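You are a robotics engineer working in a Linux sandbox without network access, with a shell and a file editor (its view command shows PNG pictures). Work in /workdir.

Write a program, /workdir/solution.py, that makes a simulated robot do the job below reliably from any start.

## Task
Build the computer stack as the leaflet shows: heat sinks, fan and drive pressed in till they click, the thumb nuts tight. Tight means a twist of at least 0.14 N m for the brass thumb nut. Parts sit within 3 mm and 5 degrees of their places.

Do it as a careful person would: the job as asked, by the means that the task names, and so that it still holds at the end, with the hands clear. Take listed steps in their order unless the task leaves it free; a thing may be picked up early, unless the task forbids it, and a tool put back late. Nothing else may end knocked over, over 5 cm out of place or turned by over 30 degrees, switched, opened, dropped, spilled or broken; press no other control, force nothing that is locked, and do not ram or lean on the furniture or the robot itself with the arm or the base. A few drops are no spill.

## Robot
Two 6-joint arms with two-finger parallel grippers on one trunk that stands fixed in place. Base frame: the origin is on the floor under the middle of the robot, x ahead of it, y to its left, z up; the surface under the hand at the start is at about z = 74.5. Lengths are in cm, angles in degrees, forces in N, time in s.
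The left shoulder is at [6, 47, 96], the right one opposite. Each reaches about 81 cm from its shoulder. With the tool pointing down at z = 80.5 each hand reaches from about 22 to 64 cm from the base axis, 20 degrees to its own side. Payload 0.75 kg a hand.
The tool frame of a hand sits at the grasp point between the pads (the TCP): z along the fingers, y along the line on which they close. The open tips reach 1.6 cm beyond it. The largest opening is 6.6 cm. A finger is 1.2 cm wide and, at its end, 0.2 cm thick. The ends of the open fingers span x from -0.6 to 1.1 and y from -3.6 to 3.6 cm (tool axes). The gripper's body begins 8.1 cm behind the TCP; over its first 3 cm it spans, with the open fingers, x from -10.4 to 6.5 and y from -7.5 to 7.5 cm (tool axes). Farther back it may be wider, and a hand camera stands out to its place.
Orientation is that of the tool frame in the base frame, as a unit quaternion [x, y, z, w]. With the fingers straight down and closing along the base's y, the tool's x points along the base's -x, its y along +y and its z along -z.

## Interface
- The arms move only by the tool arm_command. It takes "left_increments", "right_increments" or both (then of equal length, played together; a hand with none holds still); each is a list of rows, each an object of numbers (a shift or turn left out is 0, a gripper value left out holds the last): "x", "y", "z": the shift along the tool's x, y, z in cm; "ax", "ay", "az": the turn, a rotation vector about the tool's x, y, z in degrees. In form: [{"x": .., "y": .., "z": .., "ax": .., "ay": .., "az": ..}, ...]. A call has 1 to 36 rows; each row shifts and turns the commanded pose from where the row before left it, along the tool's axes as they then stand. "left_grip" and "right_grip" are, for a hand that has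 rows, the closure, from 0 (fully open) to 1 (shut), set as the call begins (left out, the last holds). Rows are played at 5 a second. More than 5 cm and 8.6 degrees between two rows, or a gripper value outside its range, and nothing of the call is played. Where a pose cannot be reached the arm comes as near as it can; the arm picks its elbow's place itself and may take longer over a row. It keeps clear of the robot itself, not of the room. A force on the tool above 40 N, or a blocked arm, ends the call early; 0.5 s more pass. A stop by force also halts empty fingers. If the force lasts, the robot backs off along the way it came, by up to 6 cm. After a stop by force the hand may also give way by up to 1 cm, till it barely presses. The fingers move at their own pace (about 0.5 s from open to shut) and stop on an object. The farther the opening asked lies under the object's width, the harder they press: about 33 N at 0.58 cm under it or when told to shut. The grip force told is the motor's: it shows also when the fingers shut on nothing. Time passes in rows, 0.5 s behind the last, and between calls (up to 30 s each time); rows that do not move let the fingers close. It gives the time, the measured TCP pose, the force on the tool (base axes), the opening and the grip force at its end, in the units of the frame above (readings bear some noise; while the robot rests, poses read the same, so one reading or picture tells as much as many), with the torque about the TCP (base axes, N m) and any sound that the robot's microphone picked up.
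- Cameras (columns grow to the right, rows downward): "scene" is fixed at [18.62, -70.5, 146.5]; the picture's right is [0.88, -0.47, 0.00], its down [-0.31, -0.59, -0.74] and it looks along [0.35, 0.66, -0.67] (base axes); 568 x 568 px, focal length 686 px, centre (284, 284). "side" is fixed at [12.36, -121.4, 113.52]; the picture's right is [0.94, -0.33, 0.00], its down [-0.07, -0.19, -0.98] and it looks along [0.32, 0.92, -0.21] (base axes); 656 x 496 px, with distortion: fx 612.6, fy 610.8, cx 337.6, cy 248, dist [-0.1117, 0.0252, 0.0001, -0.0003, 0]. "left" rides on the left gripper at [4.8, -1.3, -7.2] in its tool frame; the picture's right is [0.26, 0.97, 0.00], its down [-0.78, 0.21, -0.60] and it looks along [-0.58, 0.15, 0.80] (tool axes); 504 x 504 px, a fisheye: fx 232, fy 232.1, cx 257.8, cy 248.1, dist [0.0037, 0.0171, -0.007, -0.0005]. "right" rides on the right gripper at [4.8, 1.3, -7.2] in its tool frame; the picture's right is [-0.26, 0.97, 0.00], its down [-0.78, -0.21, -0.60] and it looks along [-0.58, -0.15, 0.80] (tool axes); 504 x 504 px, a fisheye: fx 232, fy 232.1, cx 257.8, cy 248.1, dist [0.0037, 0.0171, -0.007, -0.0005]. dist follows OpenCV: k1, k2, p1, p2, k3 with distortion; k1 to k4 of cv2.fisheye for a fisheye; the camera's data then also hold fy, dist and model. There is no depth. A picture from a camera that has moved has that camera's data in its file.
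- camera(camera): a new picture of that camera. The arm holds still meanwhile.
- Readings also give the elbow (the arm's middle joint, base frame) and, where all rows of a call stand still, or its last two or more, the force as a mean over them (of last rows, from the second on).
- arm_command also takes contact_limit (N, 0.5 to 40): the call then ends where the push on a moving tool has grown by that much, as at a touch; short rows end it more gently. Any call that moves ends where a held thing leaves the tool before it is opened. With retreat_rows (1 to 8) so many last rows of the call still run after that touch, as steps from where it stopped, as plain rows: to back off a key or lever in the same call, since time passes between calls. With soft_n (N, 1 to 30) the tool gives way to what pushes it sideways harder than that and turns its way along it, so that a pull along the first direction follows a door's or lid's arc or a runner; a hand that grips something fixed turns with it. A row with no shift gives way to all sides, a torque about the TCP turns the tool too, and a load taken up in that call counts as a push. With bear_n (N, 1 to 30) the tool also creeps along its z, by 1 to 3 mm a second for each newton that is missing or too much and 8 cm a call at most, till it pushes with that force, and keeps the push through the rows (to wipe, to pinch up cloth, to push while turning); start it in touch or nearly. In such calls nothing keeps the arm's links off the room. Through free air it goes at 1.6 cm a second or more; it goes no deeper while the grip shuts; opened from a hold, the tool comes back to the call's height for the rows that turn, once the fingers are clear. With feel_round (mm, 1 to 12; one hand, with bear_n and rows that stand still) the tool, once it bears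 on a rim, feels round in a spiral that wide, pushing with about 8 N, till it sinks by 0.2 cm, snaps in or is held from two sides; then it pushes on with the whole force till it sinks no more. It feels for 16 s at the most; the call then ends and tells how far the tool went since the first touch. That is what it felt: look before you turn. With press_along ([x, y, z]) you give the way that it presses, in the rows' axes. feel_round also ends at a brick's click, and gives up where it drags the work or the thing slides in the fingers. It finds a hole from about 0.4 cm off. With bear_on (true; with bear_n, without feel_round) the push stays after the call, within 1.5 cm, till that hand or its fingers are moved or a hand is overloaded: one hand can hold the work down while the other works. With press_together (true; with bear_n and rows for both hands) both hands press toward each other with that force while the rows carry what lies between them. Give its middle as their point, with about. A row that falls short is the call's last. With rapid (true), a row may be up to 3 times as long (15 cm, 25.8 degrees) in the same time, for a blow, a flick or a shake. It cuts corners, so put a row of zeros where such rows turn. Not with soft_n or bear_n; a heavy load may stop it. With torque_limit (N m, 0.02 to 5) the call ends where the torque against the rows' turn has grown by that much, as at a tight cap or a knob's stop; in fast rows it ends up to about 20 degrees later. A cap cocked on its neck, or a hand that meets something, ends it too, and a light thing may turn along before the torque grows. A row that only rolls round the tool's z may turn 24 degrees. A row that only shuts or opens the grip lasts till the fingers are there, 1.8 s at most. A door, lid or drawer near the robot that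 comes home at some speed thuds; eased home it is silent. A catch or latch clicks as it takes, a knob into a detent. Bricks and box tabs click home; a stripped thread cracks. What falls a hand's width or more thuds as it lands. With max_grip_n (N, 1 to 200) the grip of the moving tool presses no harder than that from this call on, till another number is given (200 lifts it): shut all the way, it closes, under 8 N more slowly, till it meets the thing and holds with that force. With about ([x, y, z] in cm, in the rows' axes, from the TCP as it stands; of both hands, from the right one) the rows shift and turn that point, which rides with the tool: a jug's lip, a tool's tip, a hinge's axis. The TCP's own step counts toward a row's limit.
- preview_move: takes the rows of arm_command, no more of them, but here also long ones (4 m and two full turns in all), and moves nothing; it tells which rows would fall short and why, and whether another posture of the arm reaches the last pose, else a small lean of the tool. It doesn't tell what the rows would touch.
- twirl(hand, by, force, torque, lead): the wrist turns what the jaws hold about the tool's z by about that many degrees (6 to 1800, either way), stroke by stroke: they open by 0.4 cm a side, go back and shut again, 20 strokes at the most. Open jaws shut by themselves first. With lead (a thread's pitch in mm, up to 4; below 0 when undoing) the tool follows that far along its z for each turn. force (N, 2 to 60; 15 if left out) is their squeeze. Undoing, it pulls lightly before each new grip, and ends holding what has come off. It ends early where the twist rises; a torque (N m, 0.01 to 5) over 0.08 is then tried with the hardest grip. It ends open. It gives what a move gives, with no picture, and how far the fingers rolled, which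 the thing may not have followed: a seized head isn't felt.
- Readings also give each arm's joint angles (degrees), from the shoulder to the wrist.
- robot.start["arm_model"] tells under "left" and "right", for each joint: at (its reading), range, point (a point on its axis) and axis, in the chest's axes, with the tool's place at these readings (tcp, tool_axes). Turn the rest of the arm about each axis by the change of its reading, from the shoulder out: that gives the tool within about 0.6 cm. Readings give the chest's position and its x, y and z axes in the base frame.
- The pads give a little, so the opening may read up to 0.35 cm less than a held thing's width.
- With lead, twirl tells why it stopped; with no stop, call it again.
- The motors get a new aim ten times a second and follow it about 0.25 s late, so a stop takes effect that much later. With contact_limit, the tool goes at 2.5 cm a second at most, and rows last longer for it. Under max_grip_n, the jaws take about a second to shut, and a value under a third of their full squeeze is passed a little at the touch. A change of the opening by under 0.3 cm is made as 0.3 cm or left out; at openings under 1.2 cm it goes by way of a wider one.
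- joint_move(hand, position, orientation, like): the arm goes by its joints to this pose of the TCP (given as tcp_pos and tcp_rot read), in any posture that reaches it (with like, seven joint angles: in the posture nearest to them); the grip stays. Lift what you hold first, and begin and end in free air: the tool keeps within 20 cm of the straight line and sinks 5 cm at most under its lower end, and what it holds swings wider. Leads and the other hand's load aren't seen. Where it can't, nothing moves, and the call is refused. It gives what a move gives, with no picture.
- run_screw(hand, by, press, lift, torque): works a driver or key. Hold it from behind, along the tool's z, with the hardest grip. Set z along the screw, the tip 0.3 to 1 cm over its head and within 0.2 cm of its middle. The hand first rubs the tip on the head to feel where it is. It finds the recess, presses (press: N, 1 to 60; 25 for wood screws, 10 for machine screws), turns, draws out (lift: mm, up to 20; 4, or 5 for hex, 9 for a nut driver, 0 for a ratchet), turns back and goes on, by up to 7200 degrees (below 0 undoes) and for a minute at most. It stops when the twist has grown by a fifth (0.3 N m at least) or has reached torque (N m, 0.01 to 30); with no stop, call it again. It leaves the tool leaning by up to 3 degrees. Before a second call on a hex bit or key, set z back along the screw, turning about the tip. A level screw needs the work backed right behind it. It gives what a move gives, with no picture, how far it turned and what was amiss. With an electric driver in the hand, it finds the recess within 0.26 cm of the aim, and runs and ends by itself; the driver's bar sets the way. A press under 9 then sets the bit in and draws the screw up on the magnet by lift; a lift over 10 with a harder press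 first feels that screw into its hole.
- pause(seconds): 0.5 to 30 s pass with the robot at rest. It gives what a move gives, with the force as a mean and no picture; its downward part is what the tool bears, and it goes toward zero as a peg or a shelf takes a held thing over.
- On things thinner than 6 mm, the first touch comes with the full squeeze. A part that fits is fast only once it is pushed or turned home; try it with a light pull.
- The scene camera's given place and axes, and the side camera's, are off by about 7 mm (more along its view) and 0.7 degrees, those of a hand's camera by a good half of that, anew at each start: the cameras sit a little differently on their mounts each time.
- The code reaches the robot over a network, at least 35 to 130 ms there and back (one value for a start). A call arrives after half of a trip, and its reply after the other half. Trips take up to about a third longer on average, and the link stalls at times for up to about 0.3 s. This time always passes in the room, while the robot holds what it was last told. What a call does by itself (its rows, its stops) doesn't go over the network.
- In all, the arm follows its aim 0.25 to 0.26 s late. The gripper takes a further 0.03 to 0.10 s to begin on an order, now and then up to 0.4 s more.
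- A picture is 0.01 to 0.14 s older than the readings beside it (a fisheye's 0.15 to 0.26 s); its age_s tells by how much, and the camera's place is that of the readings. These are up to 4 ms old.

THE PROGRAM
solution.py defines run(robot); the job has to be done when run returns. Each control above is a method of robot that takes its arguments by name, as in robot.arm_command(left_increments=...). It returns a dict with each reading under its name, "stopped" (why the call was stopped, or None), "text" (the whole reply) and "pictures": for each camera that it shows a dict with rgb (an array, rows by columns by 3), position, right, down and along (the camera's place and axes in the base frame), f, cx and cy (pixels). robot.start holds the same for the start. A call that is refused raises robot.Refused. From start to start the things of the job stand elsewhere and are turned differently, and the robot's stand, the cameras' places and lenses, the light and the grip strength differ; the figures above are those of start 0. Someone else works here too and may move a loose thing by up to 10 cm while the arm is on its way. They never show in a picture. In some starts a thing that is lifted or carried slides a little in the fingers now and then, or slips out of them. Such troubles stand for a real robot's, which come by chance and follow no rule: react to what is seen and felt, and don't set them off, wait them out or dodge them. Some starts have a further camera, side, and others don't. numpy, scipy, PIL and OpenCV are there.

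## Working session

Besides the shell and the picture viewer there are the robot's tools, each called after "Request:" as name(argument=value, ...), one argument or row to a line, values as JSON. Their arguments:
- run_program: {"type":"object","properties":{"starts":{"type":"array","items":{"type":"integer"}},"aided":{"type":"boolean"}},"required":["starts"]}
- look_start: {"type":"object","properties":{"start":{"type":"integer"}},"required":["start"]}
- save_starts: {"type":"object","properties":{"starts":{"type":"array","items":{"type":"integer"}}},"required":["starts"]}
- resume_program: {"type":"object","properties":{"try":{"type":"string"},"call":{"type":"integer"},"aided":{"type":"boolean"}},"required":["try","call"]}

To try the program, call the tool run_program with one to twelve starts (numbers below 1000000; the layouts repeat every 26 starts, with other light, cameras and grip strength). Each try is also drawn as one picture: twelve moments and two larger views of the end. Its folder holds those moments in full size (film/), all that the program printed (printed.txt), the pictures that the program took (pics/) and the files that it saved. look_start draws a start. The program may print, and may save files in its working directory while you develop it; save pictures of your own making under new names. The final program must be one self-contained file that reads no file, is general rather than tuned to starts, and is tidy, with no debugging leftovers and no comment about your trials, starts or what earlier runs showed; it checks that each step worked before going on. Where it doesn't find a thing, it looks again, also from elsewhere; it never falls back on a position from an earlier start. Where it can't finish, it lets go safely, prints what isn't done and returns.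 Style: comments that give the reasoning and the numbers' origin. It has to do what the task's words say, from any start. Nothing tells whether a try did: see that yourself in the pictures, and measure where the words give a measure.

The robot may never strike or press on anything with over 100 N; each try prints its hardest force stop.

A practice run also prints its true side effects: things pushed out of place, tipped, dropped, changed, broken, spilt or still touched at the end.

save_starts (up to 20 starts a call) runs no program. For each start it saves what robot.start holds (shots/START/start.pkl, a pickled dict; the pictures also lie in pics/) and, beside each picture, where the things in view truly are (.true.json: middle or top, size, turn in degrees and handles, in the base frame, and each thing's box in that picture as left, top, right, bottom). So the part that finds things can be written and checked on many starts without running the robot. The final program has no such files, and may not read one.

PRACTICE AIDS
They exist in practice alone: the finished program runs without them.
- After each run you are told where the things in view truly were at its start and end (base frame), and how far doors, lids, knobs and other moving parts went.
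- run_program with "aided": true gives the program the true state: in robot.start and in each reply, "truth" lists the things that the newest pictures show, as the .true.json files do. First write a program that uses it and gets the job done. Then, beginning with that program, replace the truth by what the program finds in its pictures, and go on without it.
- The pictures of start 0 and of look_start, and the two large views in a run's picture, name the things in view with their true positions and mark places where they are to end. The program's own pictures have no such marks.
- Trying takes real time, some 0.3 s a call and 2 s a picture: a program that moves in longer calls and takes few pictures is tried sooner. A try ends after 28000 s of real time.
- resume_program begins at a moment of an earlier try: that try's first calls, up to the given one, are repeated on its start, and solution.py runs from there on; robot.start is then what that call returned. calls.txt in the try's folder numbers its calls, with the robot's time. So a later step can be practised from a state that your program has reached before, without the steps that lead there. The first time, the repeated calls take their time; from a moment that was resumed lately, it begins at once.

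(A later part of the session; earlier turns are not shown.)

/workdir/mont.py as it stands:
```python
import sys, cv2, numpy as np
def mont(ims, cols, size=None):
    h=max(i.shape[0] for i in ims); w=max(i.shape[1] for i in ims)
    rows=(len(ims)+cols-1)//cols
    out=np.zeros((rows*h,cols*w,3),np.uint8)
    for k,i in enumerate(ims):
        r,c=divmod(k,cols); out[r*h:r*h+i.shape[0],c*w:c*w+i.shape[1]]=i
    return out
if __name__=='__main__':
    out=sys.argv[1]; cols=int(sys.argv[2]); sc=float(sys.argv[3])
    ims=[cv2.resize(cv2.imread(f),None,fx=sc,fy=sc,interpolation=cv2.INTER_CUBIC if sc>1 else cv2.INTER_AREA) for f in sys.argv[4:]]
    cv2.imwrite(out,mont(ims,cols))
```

View /workdir/v/a.png

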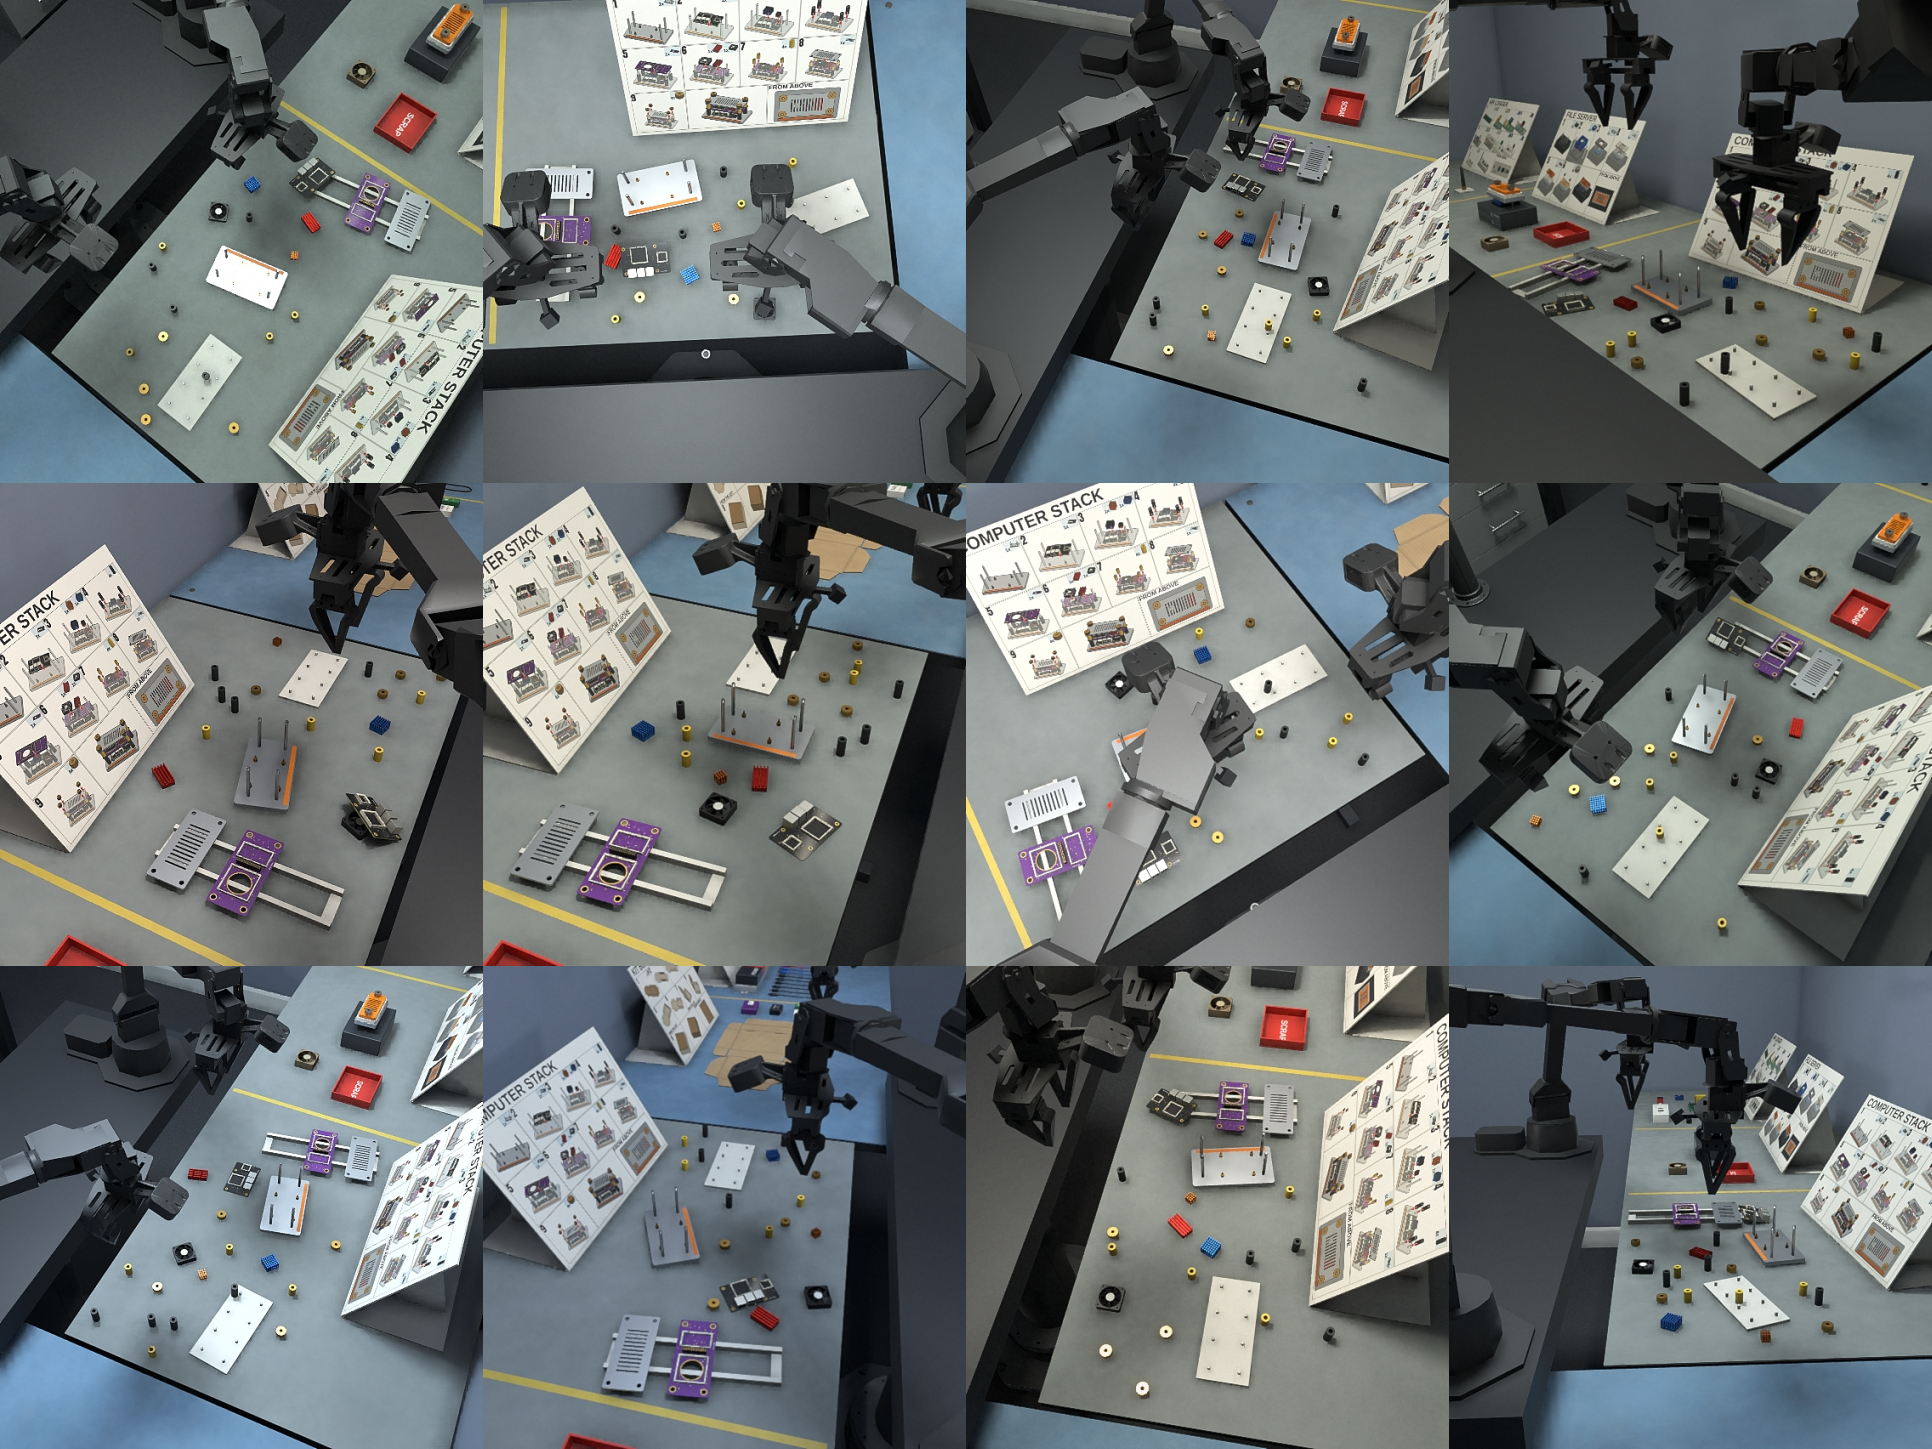

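View /workdir/v/b.png

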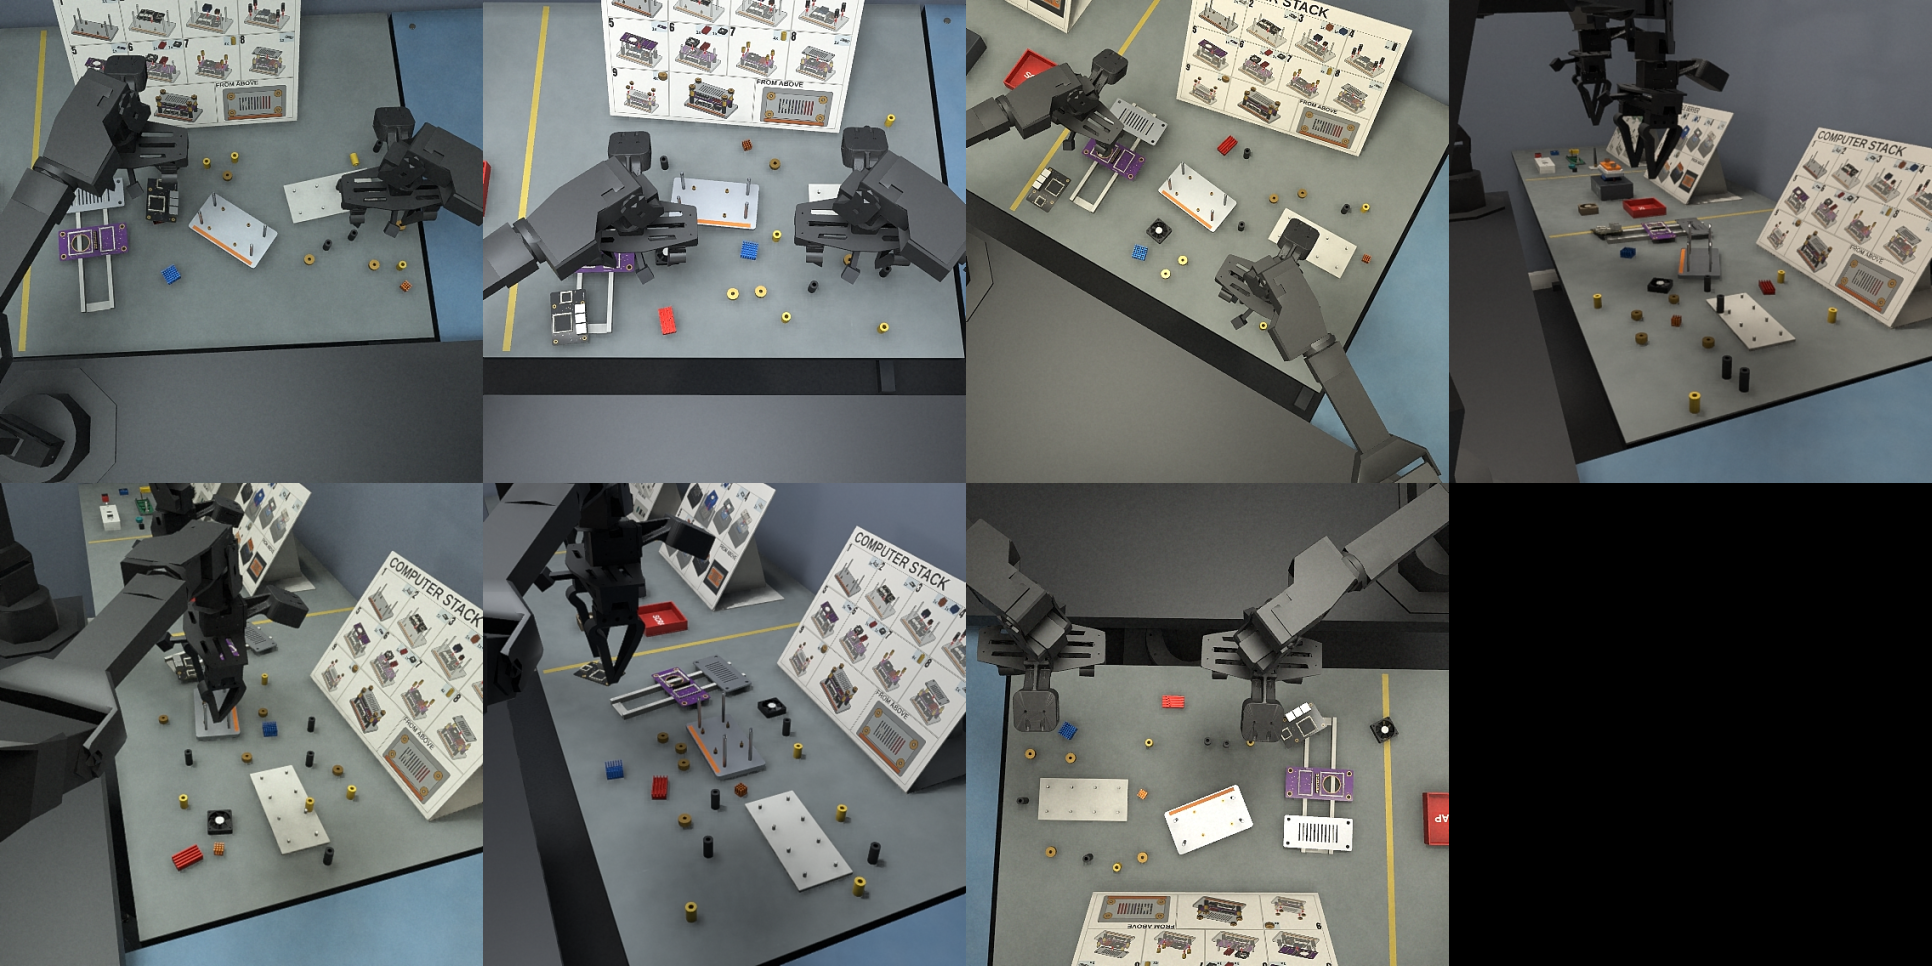

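```bash
cd /workdir
cat > solution.py <<'E'
import numpy as np, time, pickle, os, sys
from scipy.spatial.transform import Rotation as Rot
DOWN=np.diag([-1.,1,-1])
def run(robot):
    print(os.getcwd(), os.listdir('.'), sys.version, os.cpu_count())
    print([a for a in dir(robot) if not a.startswith('_')])
    st=robot.start
    print(st.keys())
    print(st['truth'])
    last=[st]
    cmd={h:(np.array(st[h+'_tcp_pos']),Rot.from_quat(st[h+'_tcp_rot']).as_matrix()) for h in('left','right')}
    def go(h,p,R,**kw):
        p0,R0=cmd[h]; p=np.array(p,float)
        rv=Rot.from_matrix(R0.T@R).as_rotvec()
        n=int(max(1,np.ceil(np.linalg.norm(p-p0)/3),np.ceil(np.degrees(np.linalg.norm(rv))/7)))
        rows=[];Rc=R0
        for i in range(n):
            d=Rc.T@(p-p0)/n; a=np.degrees(rv/n)
            rows.append(dict(x=d[0],y=d[1],z=d[2],ax=a[0],ay=a[1],az=a[2])); Rc=Rc@Rot.from_rotvec(rv/n).as_matrix()
        t=time.time()
        r=robot.arm_command(**{h+'_increments':rows},**kw)
        cmd[h]=(p,R)
        Rm=Rot.from_quat(r[h+'_tcp_rot']).as_matrix()
        print(f"go {h} n={n} real {time.time()-t:.2f} t={r['time']} cmd",p.round(2),'err',(np.array(r[h+'_tcp_pos'])-p).round(2),'rot',np.degrees(Rot.from_matrix(Rm@R.T).as_rotvec()).round(2),r[h+'_force'],r['stopped'],list(r['pictures']))
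        last[0]=r
        return r
    def pic(c):
        t=time.time(); r=robot.camera(camera=c); print('pic',c,round(time.time()-t,2),r.keys()); return r
    r=go('right',[32.53,-13.61,102.2],DOWN); print(r['text'])
    for i in range(3): go('right',[32.53,-13.61,102.2],DOWN)
    go('left',[30,30,105],DOWN)
    go('right',[50,-1,95],DOWN); r=pic('right'); print(r['text'])
    go('right',[50,-1,86],DOWN); pic('right')
    for i in range(6): go('right',[50+0.1*(i+1),-1,86],DOWN)
    for i in range(8): go('right',[50.6-0.1*(i+1),-1,86],DOWN)
    for i in range(6): go('right',[49.8,-1+0.1*(i+1),86],DOWN)
    for i in range(6): go('right',[49.8,-0.4,86+0.1*(i+1)],DOWN)
    go('right',[45,-1,84],DOWN); pic('right')
    go('right',[33,3,79],DOWN); pic('right')
    go('right',[40,-5,79],DOWN); pic('right')
    go('right',[58,-25,80],DOWN); pic('right')
    go('right',[55,-15,90],DOWN)
    go('right',[64,-12,92],Rot.from_euler('y',-20,degrees=True).as_matrix()@DOWN); pic('right')
    go('right',[66,2,95],Rot.from_euler('y',-20,degrees=True).as_matrix()@DOWN); pic('right')
    go('right',[35,-20,100],DOWN)
    go('left',[51,26,80],DOWN); pic('left')
    go('left',[60,25,80],DOWN); pic('left')
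    go('left',[44,14.5,79],DOWN); pic('left')
    go('left',[30,30,105],DOWN)
E
```

```text
(no output)
```

Request:
run_program(
  starts=[0],
  aided=true,
)

```text
start 0: the program ran to its end; ended at 54 s after 56 calls; force stops 0; side effects: none; picture: runs/003_start0/film.png
truly, at the start (base frame, cm): stack frame middle [50.8, -1.0, 78.2], turned -80.0 degrees; main board middle [32.6, 3.1, 75.4], turned 6.0 degrees; add-on board middle [51.2, 26.5, 76.2], turned -98.0 degrees; vented top panel middle [60.4, 25.3, 75.8], turned -98.0 degrees; long spacer middle [61.3, 11.9, 76.0], turned -70.0 degrees; short spacer middle [40.1, -28.4, 75.6], turned 113.0 degrees; long spacer middle [60.8, 1.7, 76.0], turned -64.0 degrees; short spacer middle [39.0, 11.3, 75.6], turned 70.0 degrees; long spacer middle [62.5, -7.7, 76.0], turned -110.0 degrees; short spacer middle [58.2, -27.9, 75.6], turned -86.0 degrees; long spacer middle [62.2, -28.0, 76.0], turned 24.0 degrees; short spacer middle [58.5, -23.2, 75.6], turned 0.0 degrees; large heat sink middle [29.5, -10.9, 75.3], turned -12.0 degrees; small heat sink middle [39.6, -34.0, 75.2], turned 66.0 degrees; small fan middle [44.6, 14.5, 75.1], turned 41.0 degrees; finned drive middle [40.0, -3.8, 75.1], turned 65.0 degrees
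truly, at the end (base frame, cm): stack frame middle [50.8, -1.0, 78.2], turned -80.0 degrees; main board middle [32.6, 3.1, 75.4], turned 6.0 degrees; add-on board middle [51.2, 26.5, 76.2], turned -98.0 degrees; vented top panel middle [60.4, 25.3, 75.8], turned -98.0 degrees; long spacer middle [61.3, 11.9, 76.0], turned -70.0 degrees; short spacer middle [40.1, -28.4, 75.6], turned 113.0 degrees; long spacer middle [60.8, 1.7, 76.0], turned -64.0 degrees; short spacer middle [39.0, 11.3, 75.6], turned 70.0 degrees; long spacer middle [62.5, -7.7, 76.0], turned -110.0 degrees; short spacer middle [58.2, -27.9, 75.6], turned -86.0 degrees; long spacer middle [62.2, -28.0, 76.0], turned 24.0 degrees; short spacer middle [58.5, -23.2, 75.6], turned 0.0 degrees; large heat sink middle [29.5, -10.9, 75.3], turned -12.0 degrees; small heat sink middle [39.6, -34.0, 75.2], turned 66.0 degrees; small fan middle [44.6, 14.5, 75.1], turned 41.0 degrees; finned drive middle [40.0, -3.8, 75.1], turned 65.0 degrees
.4] err [-5.85 -4.24  1.84] rot [-0.23  0.11  0.11] [-5.8, -7.3, -2.3] None []
go right n=1 real 0.35 t=28.6 cmd [49.8 -0.4 86.5] err [-5.86 -4.25  1.76] rot [-0.23  0.23  0.11] [-4.2, -4.5, -2.6] None []
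go right n=1 real 0.29 t=29.4 cmd [49.8 -0.4 86.6] err [-5.85 -4.27  1.85] rot [-0.34  0.23  0.11] [-7.5, -7.9, -2.4] None []
go right n=2 real 0.38 t=30.4 cmd [45. -1. 84.] err [-5.93 -4.2   1.42] rot [-0.8   0.57  0.34] [11.3, 13.0, -2.4] None []
pic right 0.8 dict_keys(['stopped', 'text', 'taken', 'truth', 'pictures'])
go right n=5 real 0.48 t=32.1 cmd [33.  3. 79.] err [-5.72 -4.29  1.56] rot [-0.69 -0.11  0.46] [4.6, 12.1, -3.6] None []
pic right 0.66 dict_keys(['stopped', 'text', 'taken', 'truth', 'pictures'])
go right n=4 real 0.42 t=33.6 cmd [40. -5. 79.] err [-5.83 -3.97  1.35] rot [-0.8   0.11 -0.23] [7.3, 9.7, -4.5] None []
pic right 0.65 dict_keys(['stopped', 'text', 'taken', 'truth', 'pictures'])
go right n=9 real 0.69 t=36.0 cmd [ 58. -25.  80.] err [-5.92 -4.04  2.25] rot [ 0.46 -0.23 -0.23] [-9.7, -4.3, 1.3] None []
pic right 0.65 dict_keys(['stopped', 'text', 'taken', 'truth', 'pictures'])
go right n=5 real 0.46 t=37.7 cmd [ 55. -15.  90.] err [-6.19 -4.1   1.04] rot [-0.34  1.26  0.34] [2.0, 1.7, -5.3] None []
go right n=4 real 0.47 t=39.5 cmd [ 64. -12.  92.] err [-5.86 -4.18  2.46] rot [ 0.36  0.42 -0.05] [-4.9, -2.6, 0.6] None []
pic right 0.66 dict_keys(['stopped', 'text', 'taken', 'truth', 'pictures'])
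go right n=5 real 0.38 t=40.6 cmd [66.  2. 95.] err [ -7.52 -13.54   0.57] rot [0.68 0.08 0.12] [-6.5, -4.3, -1.1] None []
pic right 0.64 dict_keys(['stopped', 'text', 'taken', 'truth', 'pictures'])
go right n=13 real 0.94 t=44.0 cmd [ 35. -20. 100.] err [-7.240e+00 -1.377e+01  1.000e-02] rot [ 0.69 -0.34  0.  ] [6.4, 3.7, 0.4] None []
go left n=11 real 0.77 t=46.8 cmd [51. 26. 80.] err [-0.44 -0.23 -0.05] rot [-0.11  0.8   0.  ] [-8.3, 3.5, 2.0] None []
pic left 0.93 dict_keys(['stopped', 'text', 'taken', 'truth', 'pictures'])
go left n=4 real 0.44 t=48.3 cmd [60. 25. 80.] err [-0.2  -0.18 -0.01] rot [-0.34  0.46  0.23] [-15.8, 6.3, 1.2] None []
pic left 0.7 dict_keys(['stopped', 'text', 'taken', 'truth', 'pictures'])
go left n=7 real 0.59 t=50.5 cmd [44.  14.5 79. ] err [-0.06  0.   -0.81] rot [ 0.69  1.15 -0.11] [11.2, -8.8, -4.8] None []
pic left 0.7 dict_keys(['stopped', 'text', 'taken', 'truth', 'pictures'])
go left n=12 real 0.95 t=53.5 cmd [ 30.  30. 105.] err [-0.27 -0.08 -0.57] rot [0.   0.57 0.11] [1.0, -1.4, -3.3] None []
```

```bash
cd /workdir; ls runs/003_start0 runs/003_start0/*/; cut -c1-260 runs/003_start0/printed.txt | head -90; head -12 runs/003_start0/calls.txt | cut -c1-200
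```

```text
runs/003_start0:
calls.txt
film
film.png
pics
printed.txt
solution.py

runs/003_start0/film/:
00_0s.png
01_5s.png
02_11s.png
03_17s.png
04_22s.png
05_28s.png
06_28s.png
07_34s.png
08_39s.png
09_47s.png
10_54s.png
11_54s.png

runs/003_start0/pics/:
000_left.json
000_left.png
000_right.json
000_right.png
000_scene.json
000_scene.png
000_side.json
000_side.png
008_right.json
008_right.png
010_right.json
010_right.png
042_right.json
042_right.png
044_right.json
044_right.png
047_right.json
047_right.png
049_right.json
049_right.png
053_right.json
053_right.png
055_right.json
055_right.png
059_left.json
059_left.png
061_left.json
061_left.png
063_left.json
063_left.png
/workdir/runs/003_start0 ['.link', 'solution.py', 'printed.txt', 'pics'] 3.13.15 (main, Aug  5 2026, 12:25:43) [GCC 15.3.0] 2
['Refused', 'start']
dict_keys(['stopped', 'text', 'time', 'left_tcp_pos', 'left_tcp_rot', 'left_force', 'left_wrist_torque', 'left_grip_width', 'left_grasp_force', 'left_joint angles', 'left_elbow', 'right_tcp_pos', 'right_tcp_rot', 'right_force', 'right_wrist_torque', 'right_gri
[{'name': 'stack frame', 'centre': [50.8, -1.0, 78.2], 'size': [15.0, 8.4, 7.4], 'yaw': -80.0, 'tilt': 0, 'foot_top_z': [74.5, 81.9]}, {'name': 'main board', 'centre': [32.6, 3.1, 75.4], 'size': [8.8, 5.8, 1.7], 'yaw': 6.0, 'tilt': 0, 'foot_top_z': [74.5, 76.2
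go right n=1 real 0.33 t=0.9 cmd [ 32.53 -13.61 102.2 ] err [ 0.06  0.13 -0.22] rot [-0.34  0.34  0.23] [4.6, 5.9, 2.9] None []
time: 0.9
left_tcp_pos: [26.55, 11.47, 108.21]
left_tcp_rot: [0.002, 1.0, 0.007, -0.003]
left_force: [0.2, 1.0, -0.3]
left_wrist_torque: [0.0, 0.06, -0.02]
left_grip_width: 6.6
left_grasp_force: 0.0
left_joint angles: [60.0, 11.1, 0.0, 71.5, 0.0, 98.3, 59.7]
left_elbow: [11.81, 36.91, 124.28]
right_tcp_pos: [32.59, -13.48, 101.98]
right_tcp_rot: [-0.002, 1.0, -0.003, -0.003]
right_force: [4.6, 5.9, 2.9]
right_wrist_torque: [-0.15, 0.18, 0.0]
right_grip_width: 6.6
right_grasp_force: 0.1
right_joint angles: [51.6, 13.9, 0.0, 79.5, 0.1, 87.1, 51.3]
right_elbow: [14.1, -36.81, 123.69]
right joints allow a turn about the tool's z of: [120.0, -220.0]
chest position: [-0.0, 0.01, 96.0]
chest axes: [[1.0, 0.0, 0.0], [0.0, 1.0, 0.0], [0.0, 0.0, 1.0]]
go right n=1 real 0.27 t=1.7 cmd [ 32.53 -13.61 102.2 ] err [ 0.05  0.13 -0.22] rot [-0.34  0.34  0.23] [6.2, 6.0, 2.6] None []
go right n=1 real 0.28 t=2.5 cmd [ 32.53 -13.61 102.2 ] err [ 0.05  0.12 -0.23] rot [-0.34  0.34  0.23] [5.1, 6.7, 1.7] None []
go right n=1 real 0.30 t=3.3 cmd [ 32.53 -13.61 102.2 ] err [ 0.04  0.12 -0.23] rot [-0.34  0.34  0.23] [5.2, 5.2, 2.9] None []
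go left n=7 real 0.59 t=5.3 cmd [ 30.  30. 105.] err [ 0.1  -0.25 -0.28] rot [0.   0.46 0.23] [7.2, -5.1, 3.5] None []
go right n=8 real 0.64 t=7.2 cmd [50. -1. 95.] err [-6.   -3.9   2.52] rot [ 0.23 -0.23  0.11] [-3.5, -2.8, 0.1] None []
pic right 0.85 dict_keys(['stopped', 'text', 'taken', 'truth', 'pictures'])
taken
go right n=3 real 0.42 t=8.5 cmd [50. -1. 86.] err [-6.04 -3.91  1.46] rot [-0.57  0.57  0.23] [14.1, 15.2, -0.3] None []
pic right 0.67 dict_keys(['stopped', 'text', 'taken', 'truth', 'pictures'])
go right n=1 real 0.26 t=9.4 cmd [50.1 -1.  86. ] err [-6.06 -3.99  1.41] rot [-0.69  0.57  0.11] [8.0, 9.7, -0.5] None []
go right n=1 real 0.27 t=10.2 cmd [50.2 -1.  86. ] err [-6.05 -4.07  1.39] rot [-0.57  0.46  0.  ] [9.3, 10.5, -0.4] None []
go right n=1 real 0.26 t=11.0 cmd [50.3 -1.  86. ] err [-6.1  -4.1   1.44] rot [-0.57  0.46  0.  ] [-3.1, -2.8, -2.1] None []
go right n=1 real 0.35 t=11.8 cmd [50.4 -1.  86. ] err [-6.1  -4.15  1.48] rot [-0.57  0.46  0.  ] [-5.7, -4.2, -3.9] None []
go right n=1 real 0.30 t=12.6 cmd [50.5 -1.  86. ] err [-6.   -4.06  1.91] rot [-0.23  0.23  0.  ] [-7.2, -9.6, -2.6] None []
go right n=1 real 0.28 t=13.4 cmd [50.6 -1.  86. ] err [-6.08 -4.07  1.93] rot [-0.23  0.23  0.  ] [-5.8, -5.0, -1.3] None []
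go right n=1 real 0.28 t=14.2 cmd [50.5 -1.  86. ] err [-5.95 -4.05  1.94] rot [-0.11  0.11  0.  ] [7.8, 8.9, 0.9] None []
go right n=1 real 0.30 t=15.0 cmd [50.4 -1.  86. ] err [-5.85 -4.05  1.93] rot [-0.11  0.11  0.  ] [6.5, 7.5, 0.9] None []
go right n=1 real 0.29 t=15.8 cmd [50.3 -1.  86. ] err [-5.86 -4.19  1.57] rot [-0.46  0.34  0.  ] [11.0, 12.8, 0.2] None []
go right n=1 real 0.30 t=16.6 cmd [50.2 -1.  86. ] err [-5.8  -4.14  1.57] rot [-0.46  0.34  0.11] [10.5, 11.4, 0.7] None []
go right n=1 real 0.36 t=17.4 cmd [50.1 -1.  86. ] err [-5.71 -4.14  1.57] rot [-0.46  0.34  0.11] [10.4, 11.0, 0.4] None []
go right n=1 real 0.28 t=18.2 cmd [50. -1. 86.] err [-5.86 -4.15  1.13] rot [-0.57  0.46  0.11] [13.2, 15.2, 1.0] None []
go right n=1 real 0.27 t=19.0 cmd [49.9 -1.  86. ] err [-5.76 -4.15  1.14] rot [-0.57  0.46  0.11] [12.2, 14.6, -0.9] None []
go right n=1 real 0.26 t=19.8 cmd [49.8 -1.  86. ] err [-5.83 -4.18  0.85] rot [-0.8   0.69  0.11] [15.2, 15.7, -1.0] None []
go right n=1 real 0.26 t=20.6 cmd [49.8 -0.9 86. ] err [-5.87 -4.27  0.87] rot [-0.8   0.69  0.11] [1.1, 1.5, -3.7] None []
go right n=1 real 0.27 t=21.4 cmd [49.8 -0.8 86. ] err [-5.87 -4.36  0.9 ] rot [-0.8   0.69  0.11] [2.3, 1.3, -4.7] None []
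go right n=1 real 0.30 t=22.2 cmd [49.8 -0.7 86. ] err [-5.85 -4.37  1.21] rot [-0.69  0.57  0.11] [-2.5, -3.8, -3.7] None []
go right n=1 real 0.35 t=23.0 cmd [49.8 -0.6 86. ] err [-5.83 -4.3   1.57] rot [-0.34  0.46  0.11] [-6.0, -6.8, -4.2] None []
go right n=1 real 0.29 t=23.8 cmd [49.8 -0.5 86. ] err [-5.85 -4.26  1.81] rot [-0.34  0.34  0.11] [-7.5, -8.8, -3.3] None []
go right n=1 real 0.29 t=24.6 cmd [49.8 -0.4 86. ] err [-5.76 -4.18  2.18] rot [0.   0.   0.11] [-8.6, -9.7, -1.5] None []
go right n=1 real 0.31 t=25.4 cmd [49.8 -0.4 86.1] err [-5.75 -4.17  2.11] rot [0.   0.   0.11] [-7.5, -8.0, -1.6] None []
go right n=1 real 0.28 t=26.2 cmd [49.8 -0.4 86.2] err [-5.78 -4.19  2.02] rot [-0.11  0.    0.11] [-8.9, -9.2, -1.2] None []
go right n=1 real 0.30 t=27.0 cmd [49.8 -0.4 86.3] err [-5.79 -4.2   1.93] rot [-0.11  0.11  0.11] [-6.4, -7.7, -2.3] None []
go right n=1 real 0.28 t=27.8 cmd [49.8 -0.4 86.4] err [-5.85 -4.24  1.84] rot [-0.23  0.11  0.11] [-5.8, -7.3, -2.3] None []
go right n=1 real 0.35 t=28.6 cmd [49.8 -0.4 86.5] err [-5.86 -4.25  1.76] rot [-0.23  0.23  0.11] [-4.2, -4.5, -2.6] None []
go right n=1 real 0.29 t=29.4 cmd [49.8 -0.4 86.6] err [-5.85 -4.27  1.85] rot [-0.34  0.23  0.11] [-7.5, -7.9, -2.4] None []
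go right n=2 real 0.38 t=30.4 cmd [45. -1. 84.] err [-5.93 -4.2   1.42] rot [-0.8   0.57  0.34] [11.3, 13.0, -2.4] None []
pic right 0.8 dict_keys(['stopped', 'text', 'taken', 'truth', 'pictures'])
go right n=5 real 0.48 t=32.1 cmd [33.  3. 79.] err [-5.72 -4.29  1.56] rot [-0.69 -0.11  0.46] [4.6, 12.1, -3.6] None []
pic right 0.66 dict_keys(['stopped', 'text', 'taken', 'truth', 'pictures'])
go right n=4 real 0.42 t=33.6 cmd [40. -5. 79.] err [-5.83 -3.97  1.35] rot [-0.8   0.11 -0.23] [7.3, 9.7, -4.5] None []
pic right 0.65 dict_keys(['stopped', 'text', 'taken', 'truth', 'pictures'])
go right n=9 real 0.69 t=36.0 cmd [ 58. -25.  80.] err [-5.92 -4.04  2.25] rot [ 0.46 -0.23 -0.23] [-9.7, -4.3, 1.3] None []
pic right 0.65 dict_keys(['stopped', 'text', 'taken', 'truth', 'pictures'])
go right n=5 real 0.46 t=37.7 cmd [ 55. -15.  90.] err [-6.19 -4.1   1.04] rot [-0.34  1.26  0.34] [2.0, 1.7, -5.3] None []
go right n=4 real 0.47 t=39.5 cmd [ 64. -12.  92.] err [-5.86 -4.18  2.46] rot [ 0.36  0.42 -0.05] [-4.9, -2.6, 0.6] None []
pic right 0.66 dict_keys(['stopped', 'text', 'taken', 'truth', 'pictures'])
go right n=5 real 0.38 t=40.6 cmd [66.  2. 95.] err [ -7.52 -13.54   0.57] rot [0.68 0.08 0.12] [-6.5, -4.3, -1.1] None []
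pic right 0.64 dict_keys(['stopped', 'text', 'taken', 'truth', 'pictures'])
go right n=13 real 0.94 t=44.0 cmd [ 35. -20. 100.] err [-7.240e+00 -1.377e+01  1.000e-02] rot [ 0.69 -0.34  0.  ] [6.4, 3.7, 0.4] None []
go left n=11 real 0.77 t=46.8 cmd [51. 26. 80.] err [-0.44 -0.23 -0.05] rot [-0.11  0.8   0.  ] [-8.3, 3.5, 2.0] None []
pic left 0.93 dict_keys(['stopped', 'text', 'taken', 'truth', 'pictures'])
go left n=4 real 0.44 t=48.3 cmd [60. 25. 80.] err [-0.2  -0.18 -0.01] rot [-0.34  0.46  0.23] [-15.8, 6.3, 1.2] None []
pic left 0.7 dict_keys(['stopped', 'text', 'taken', 'truth', 'pictures'])
go left n=7 real 0.59 t=50.5 cmd [44.  14.5 79. ] err [-0.06  0.   -0.81] rot [ 0.69  1.15 -0.11] [11.2, -8.8, -4.8] None []
pic left 0.7 dict_keys(['stopped', 'text', 'taken', 'truth', 'pictures'])
go left n=12 real 0.95 t=53.5 cmd [ 30.  30. 105.] err [-0.27 -0.08 -0.57] rot [0.   0.57 0.11] [1.0, -1.4, -3.3] None []
1 0.9 s arm_command
2 1.7 s arm_command
3 2.5 s arm_command
4 3.3 s arm_command
5 5.3 s arm_command
6 7.2 s arm_command
7 7.2 s camera
8 8.5 s arm_command
9 8.6 s camera
10 9.4 s arm_command
11 10.2 s arm_command
12 11.0 s arm_command
```

```bash
cd /workdir; p=runs/003_start0/pics; python3 mont.py v/a.png 3 1.3 $p/{010_right,044_right,053_right,059_left,061_left,063_left}.png
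```

```text
(no output)
```

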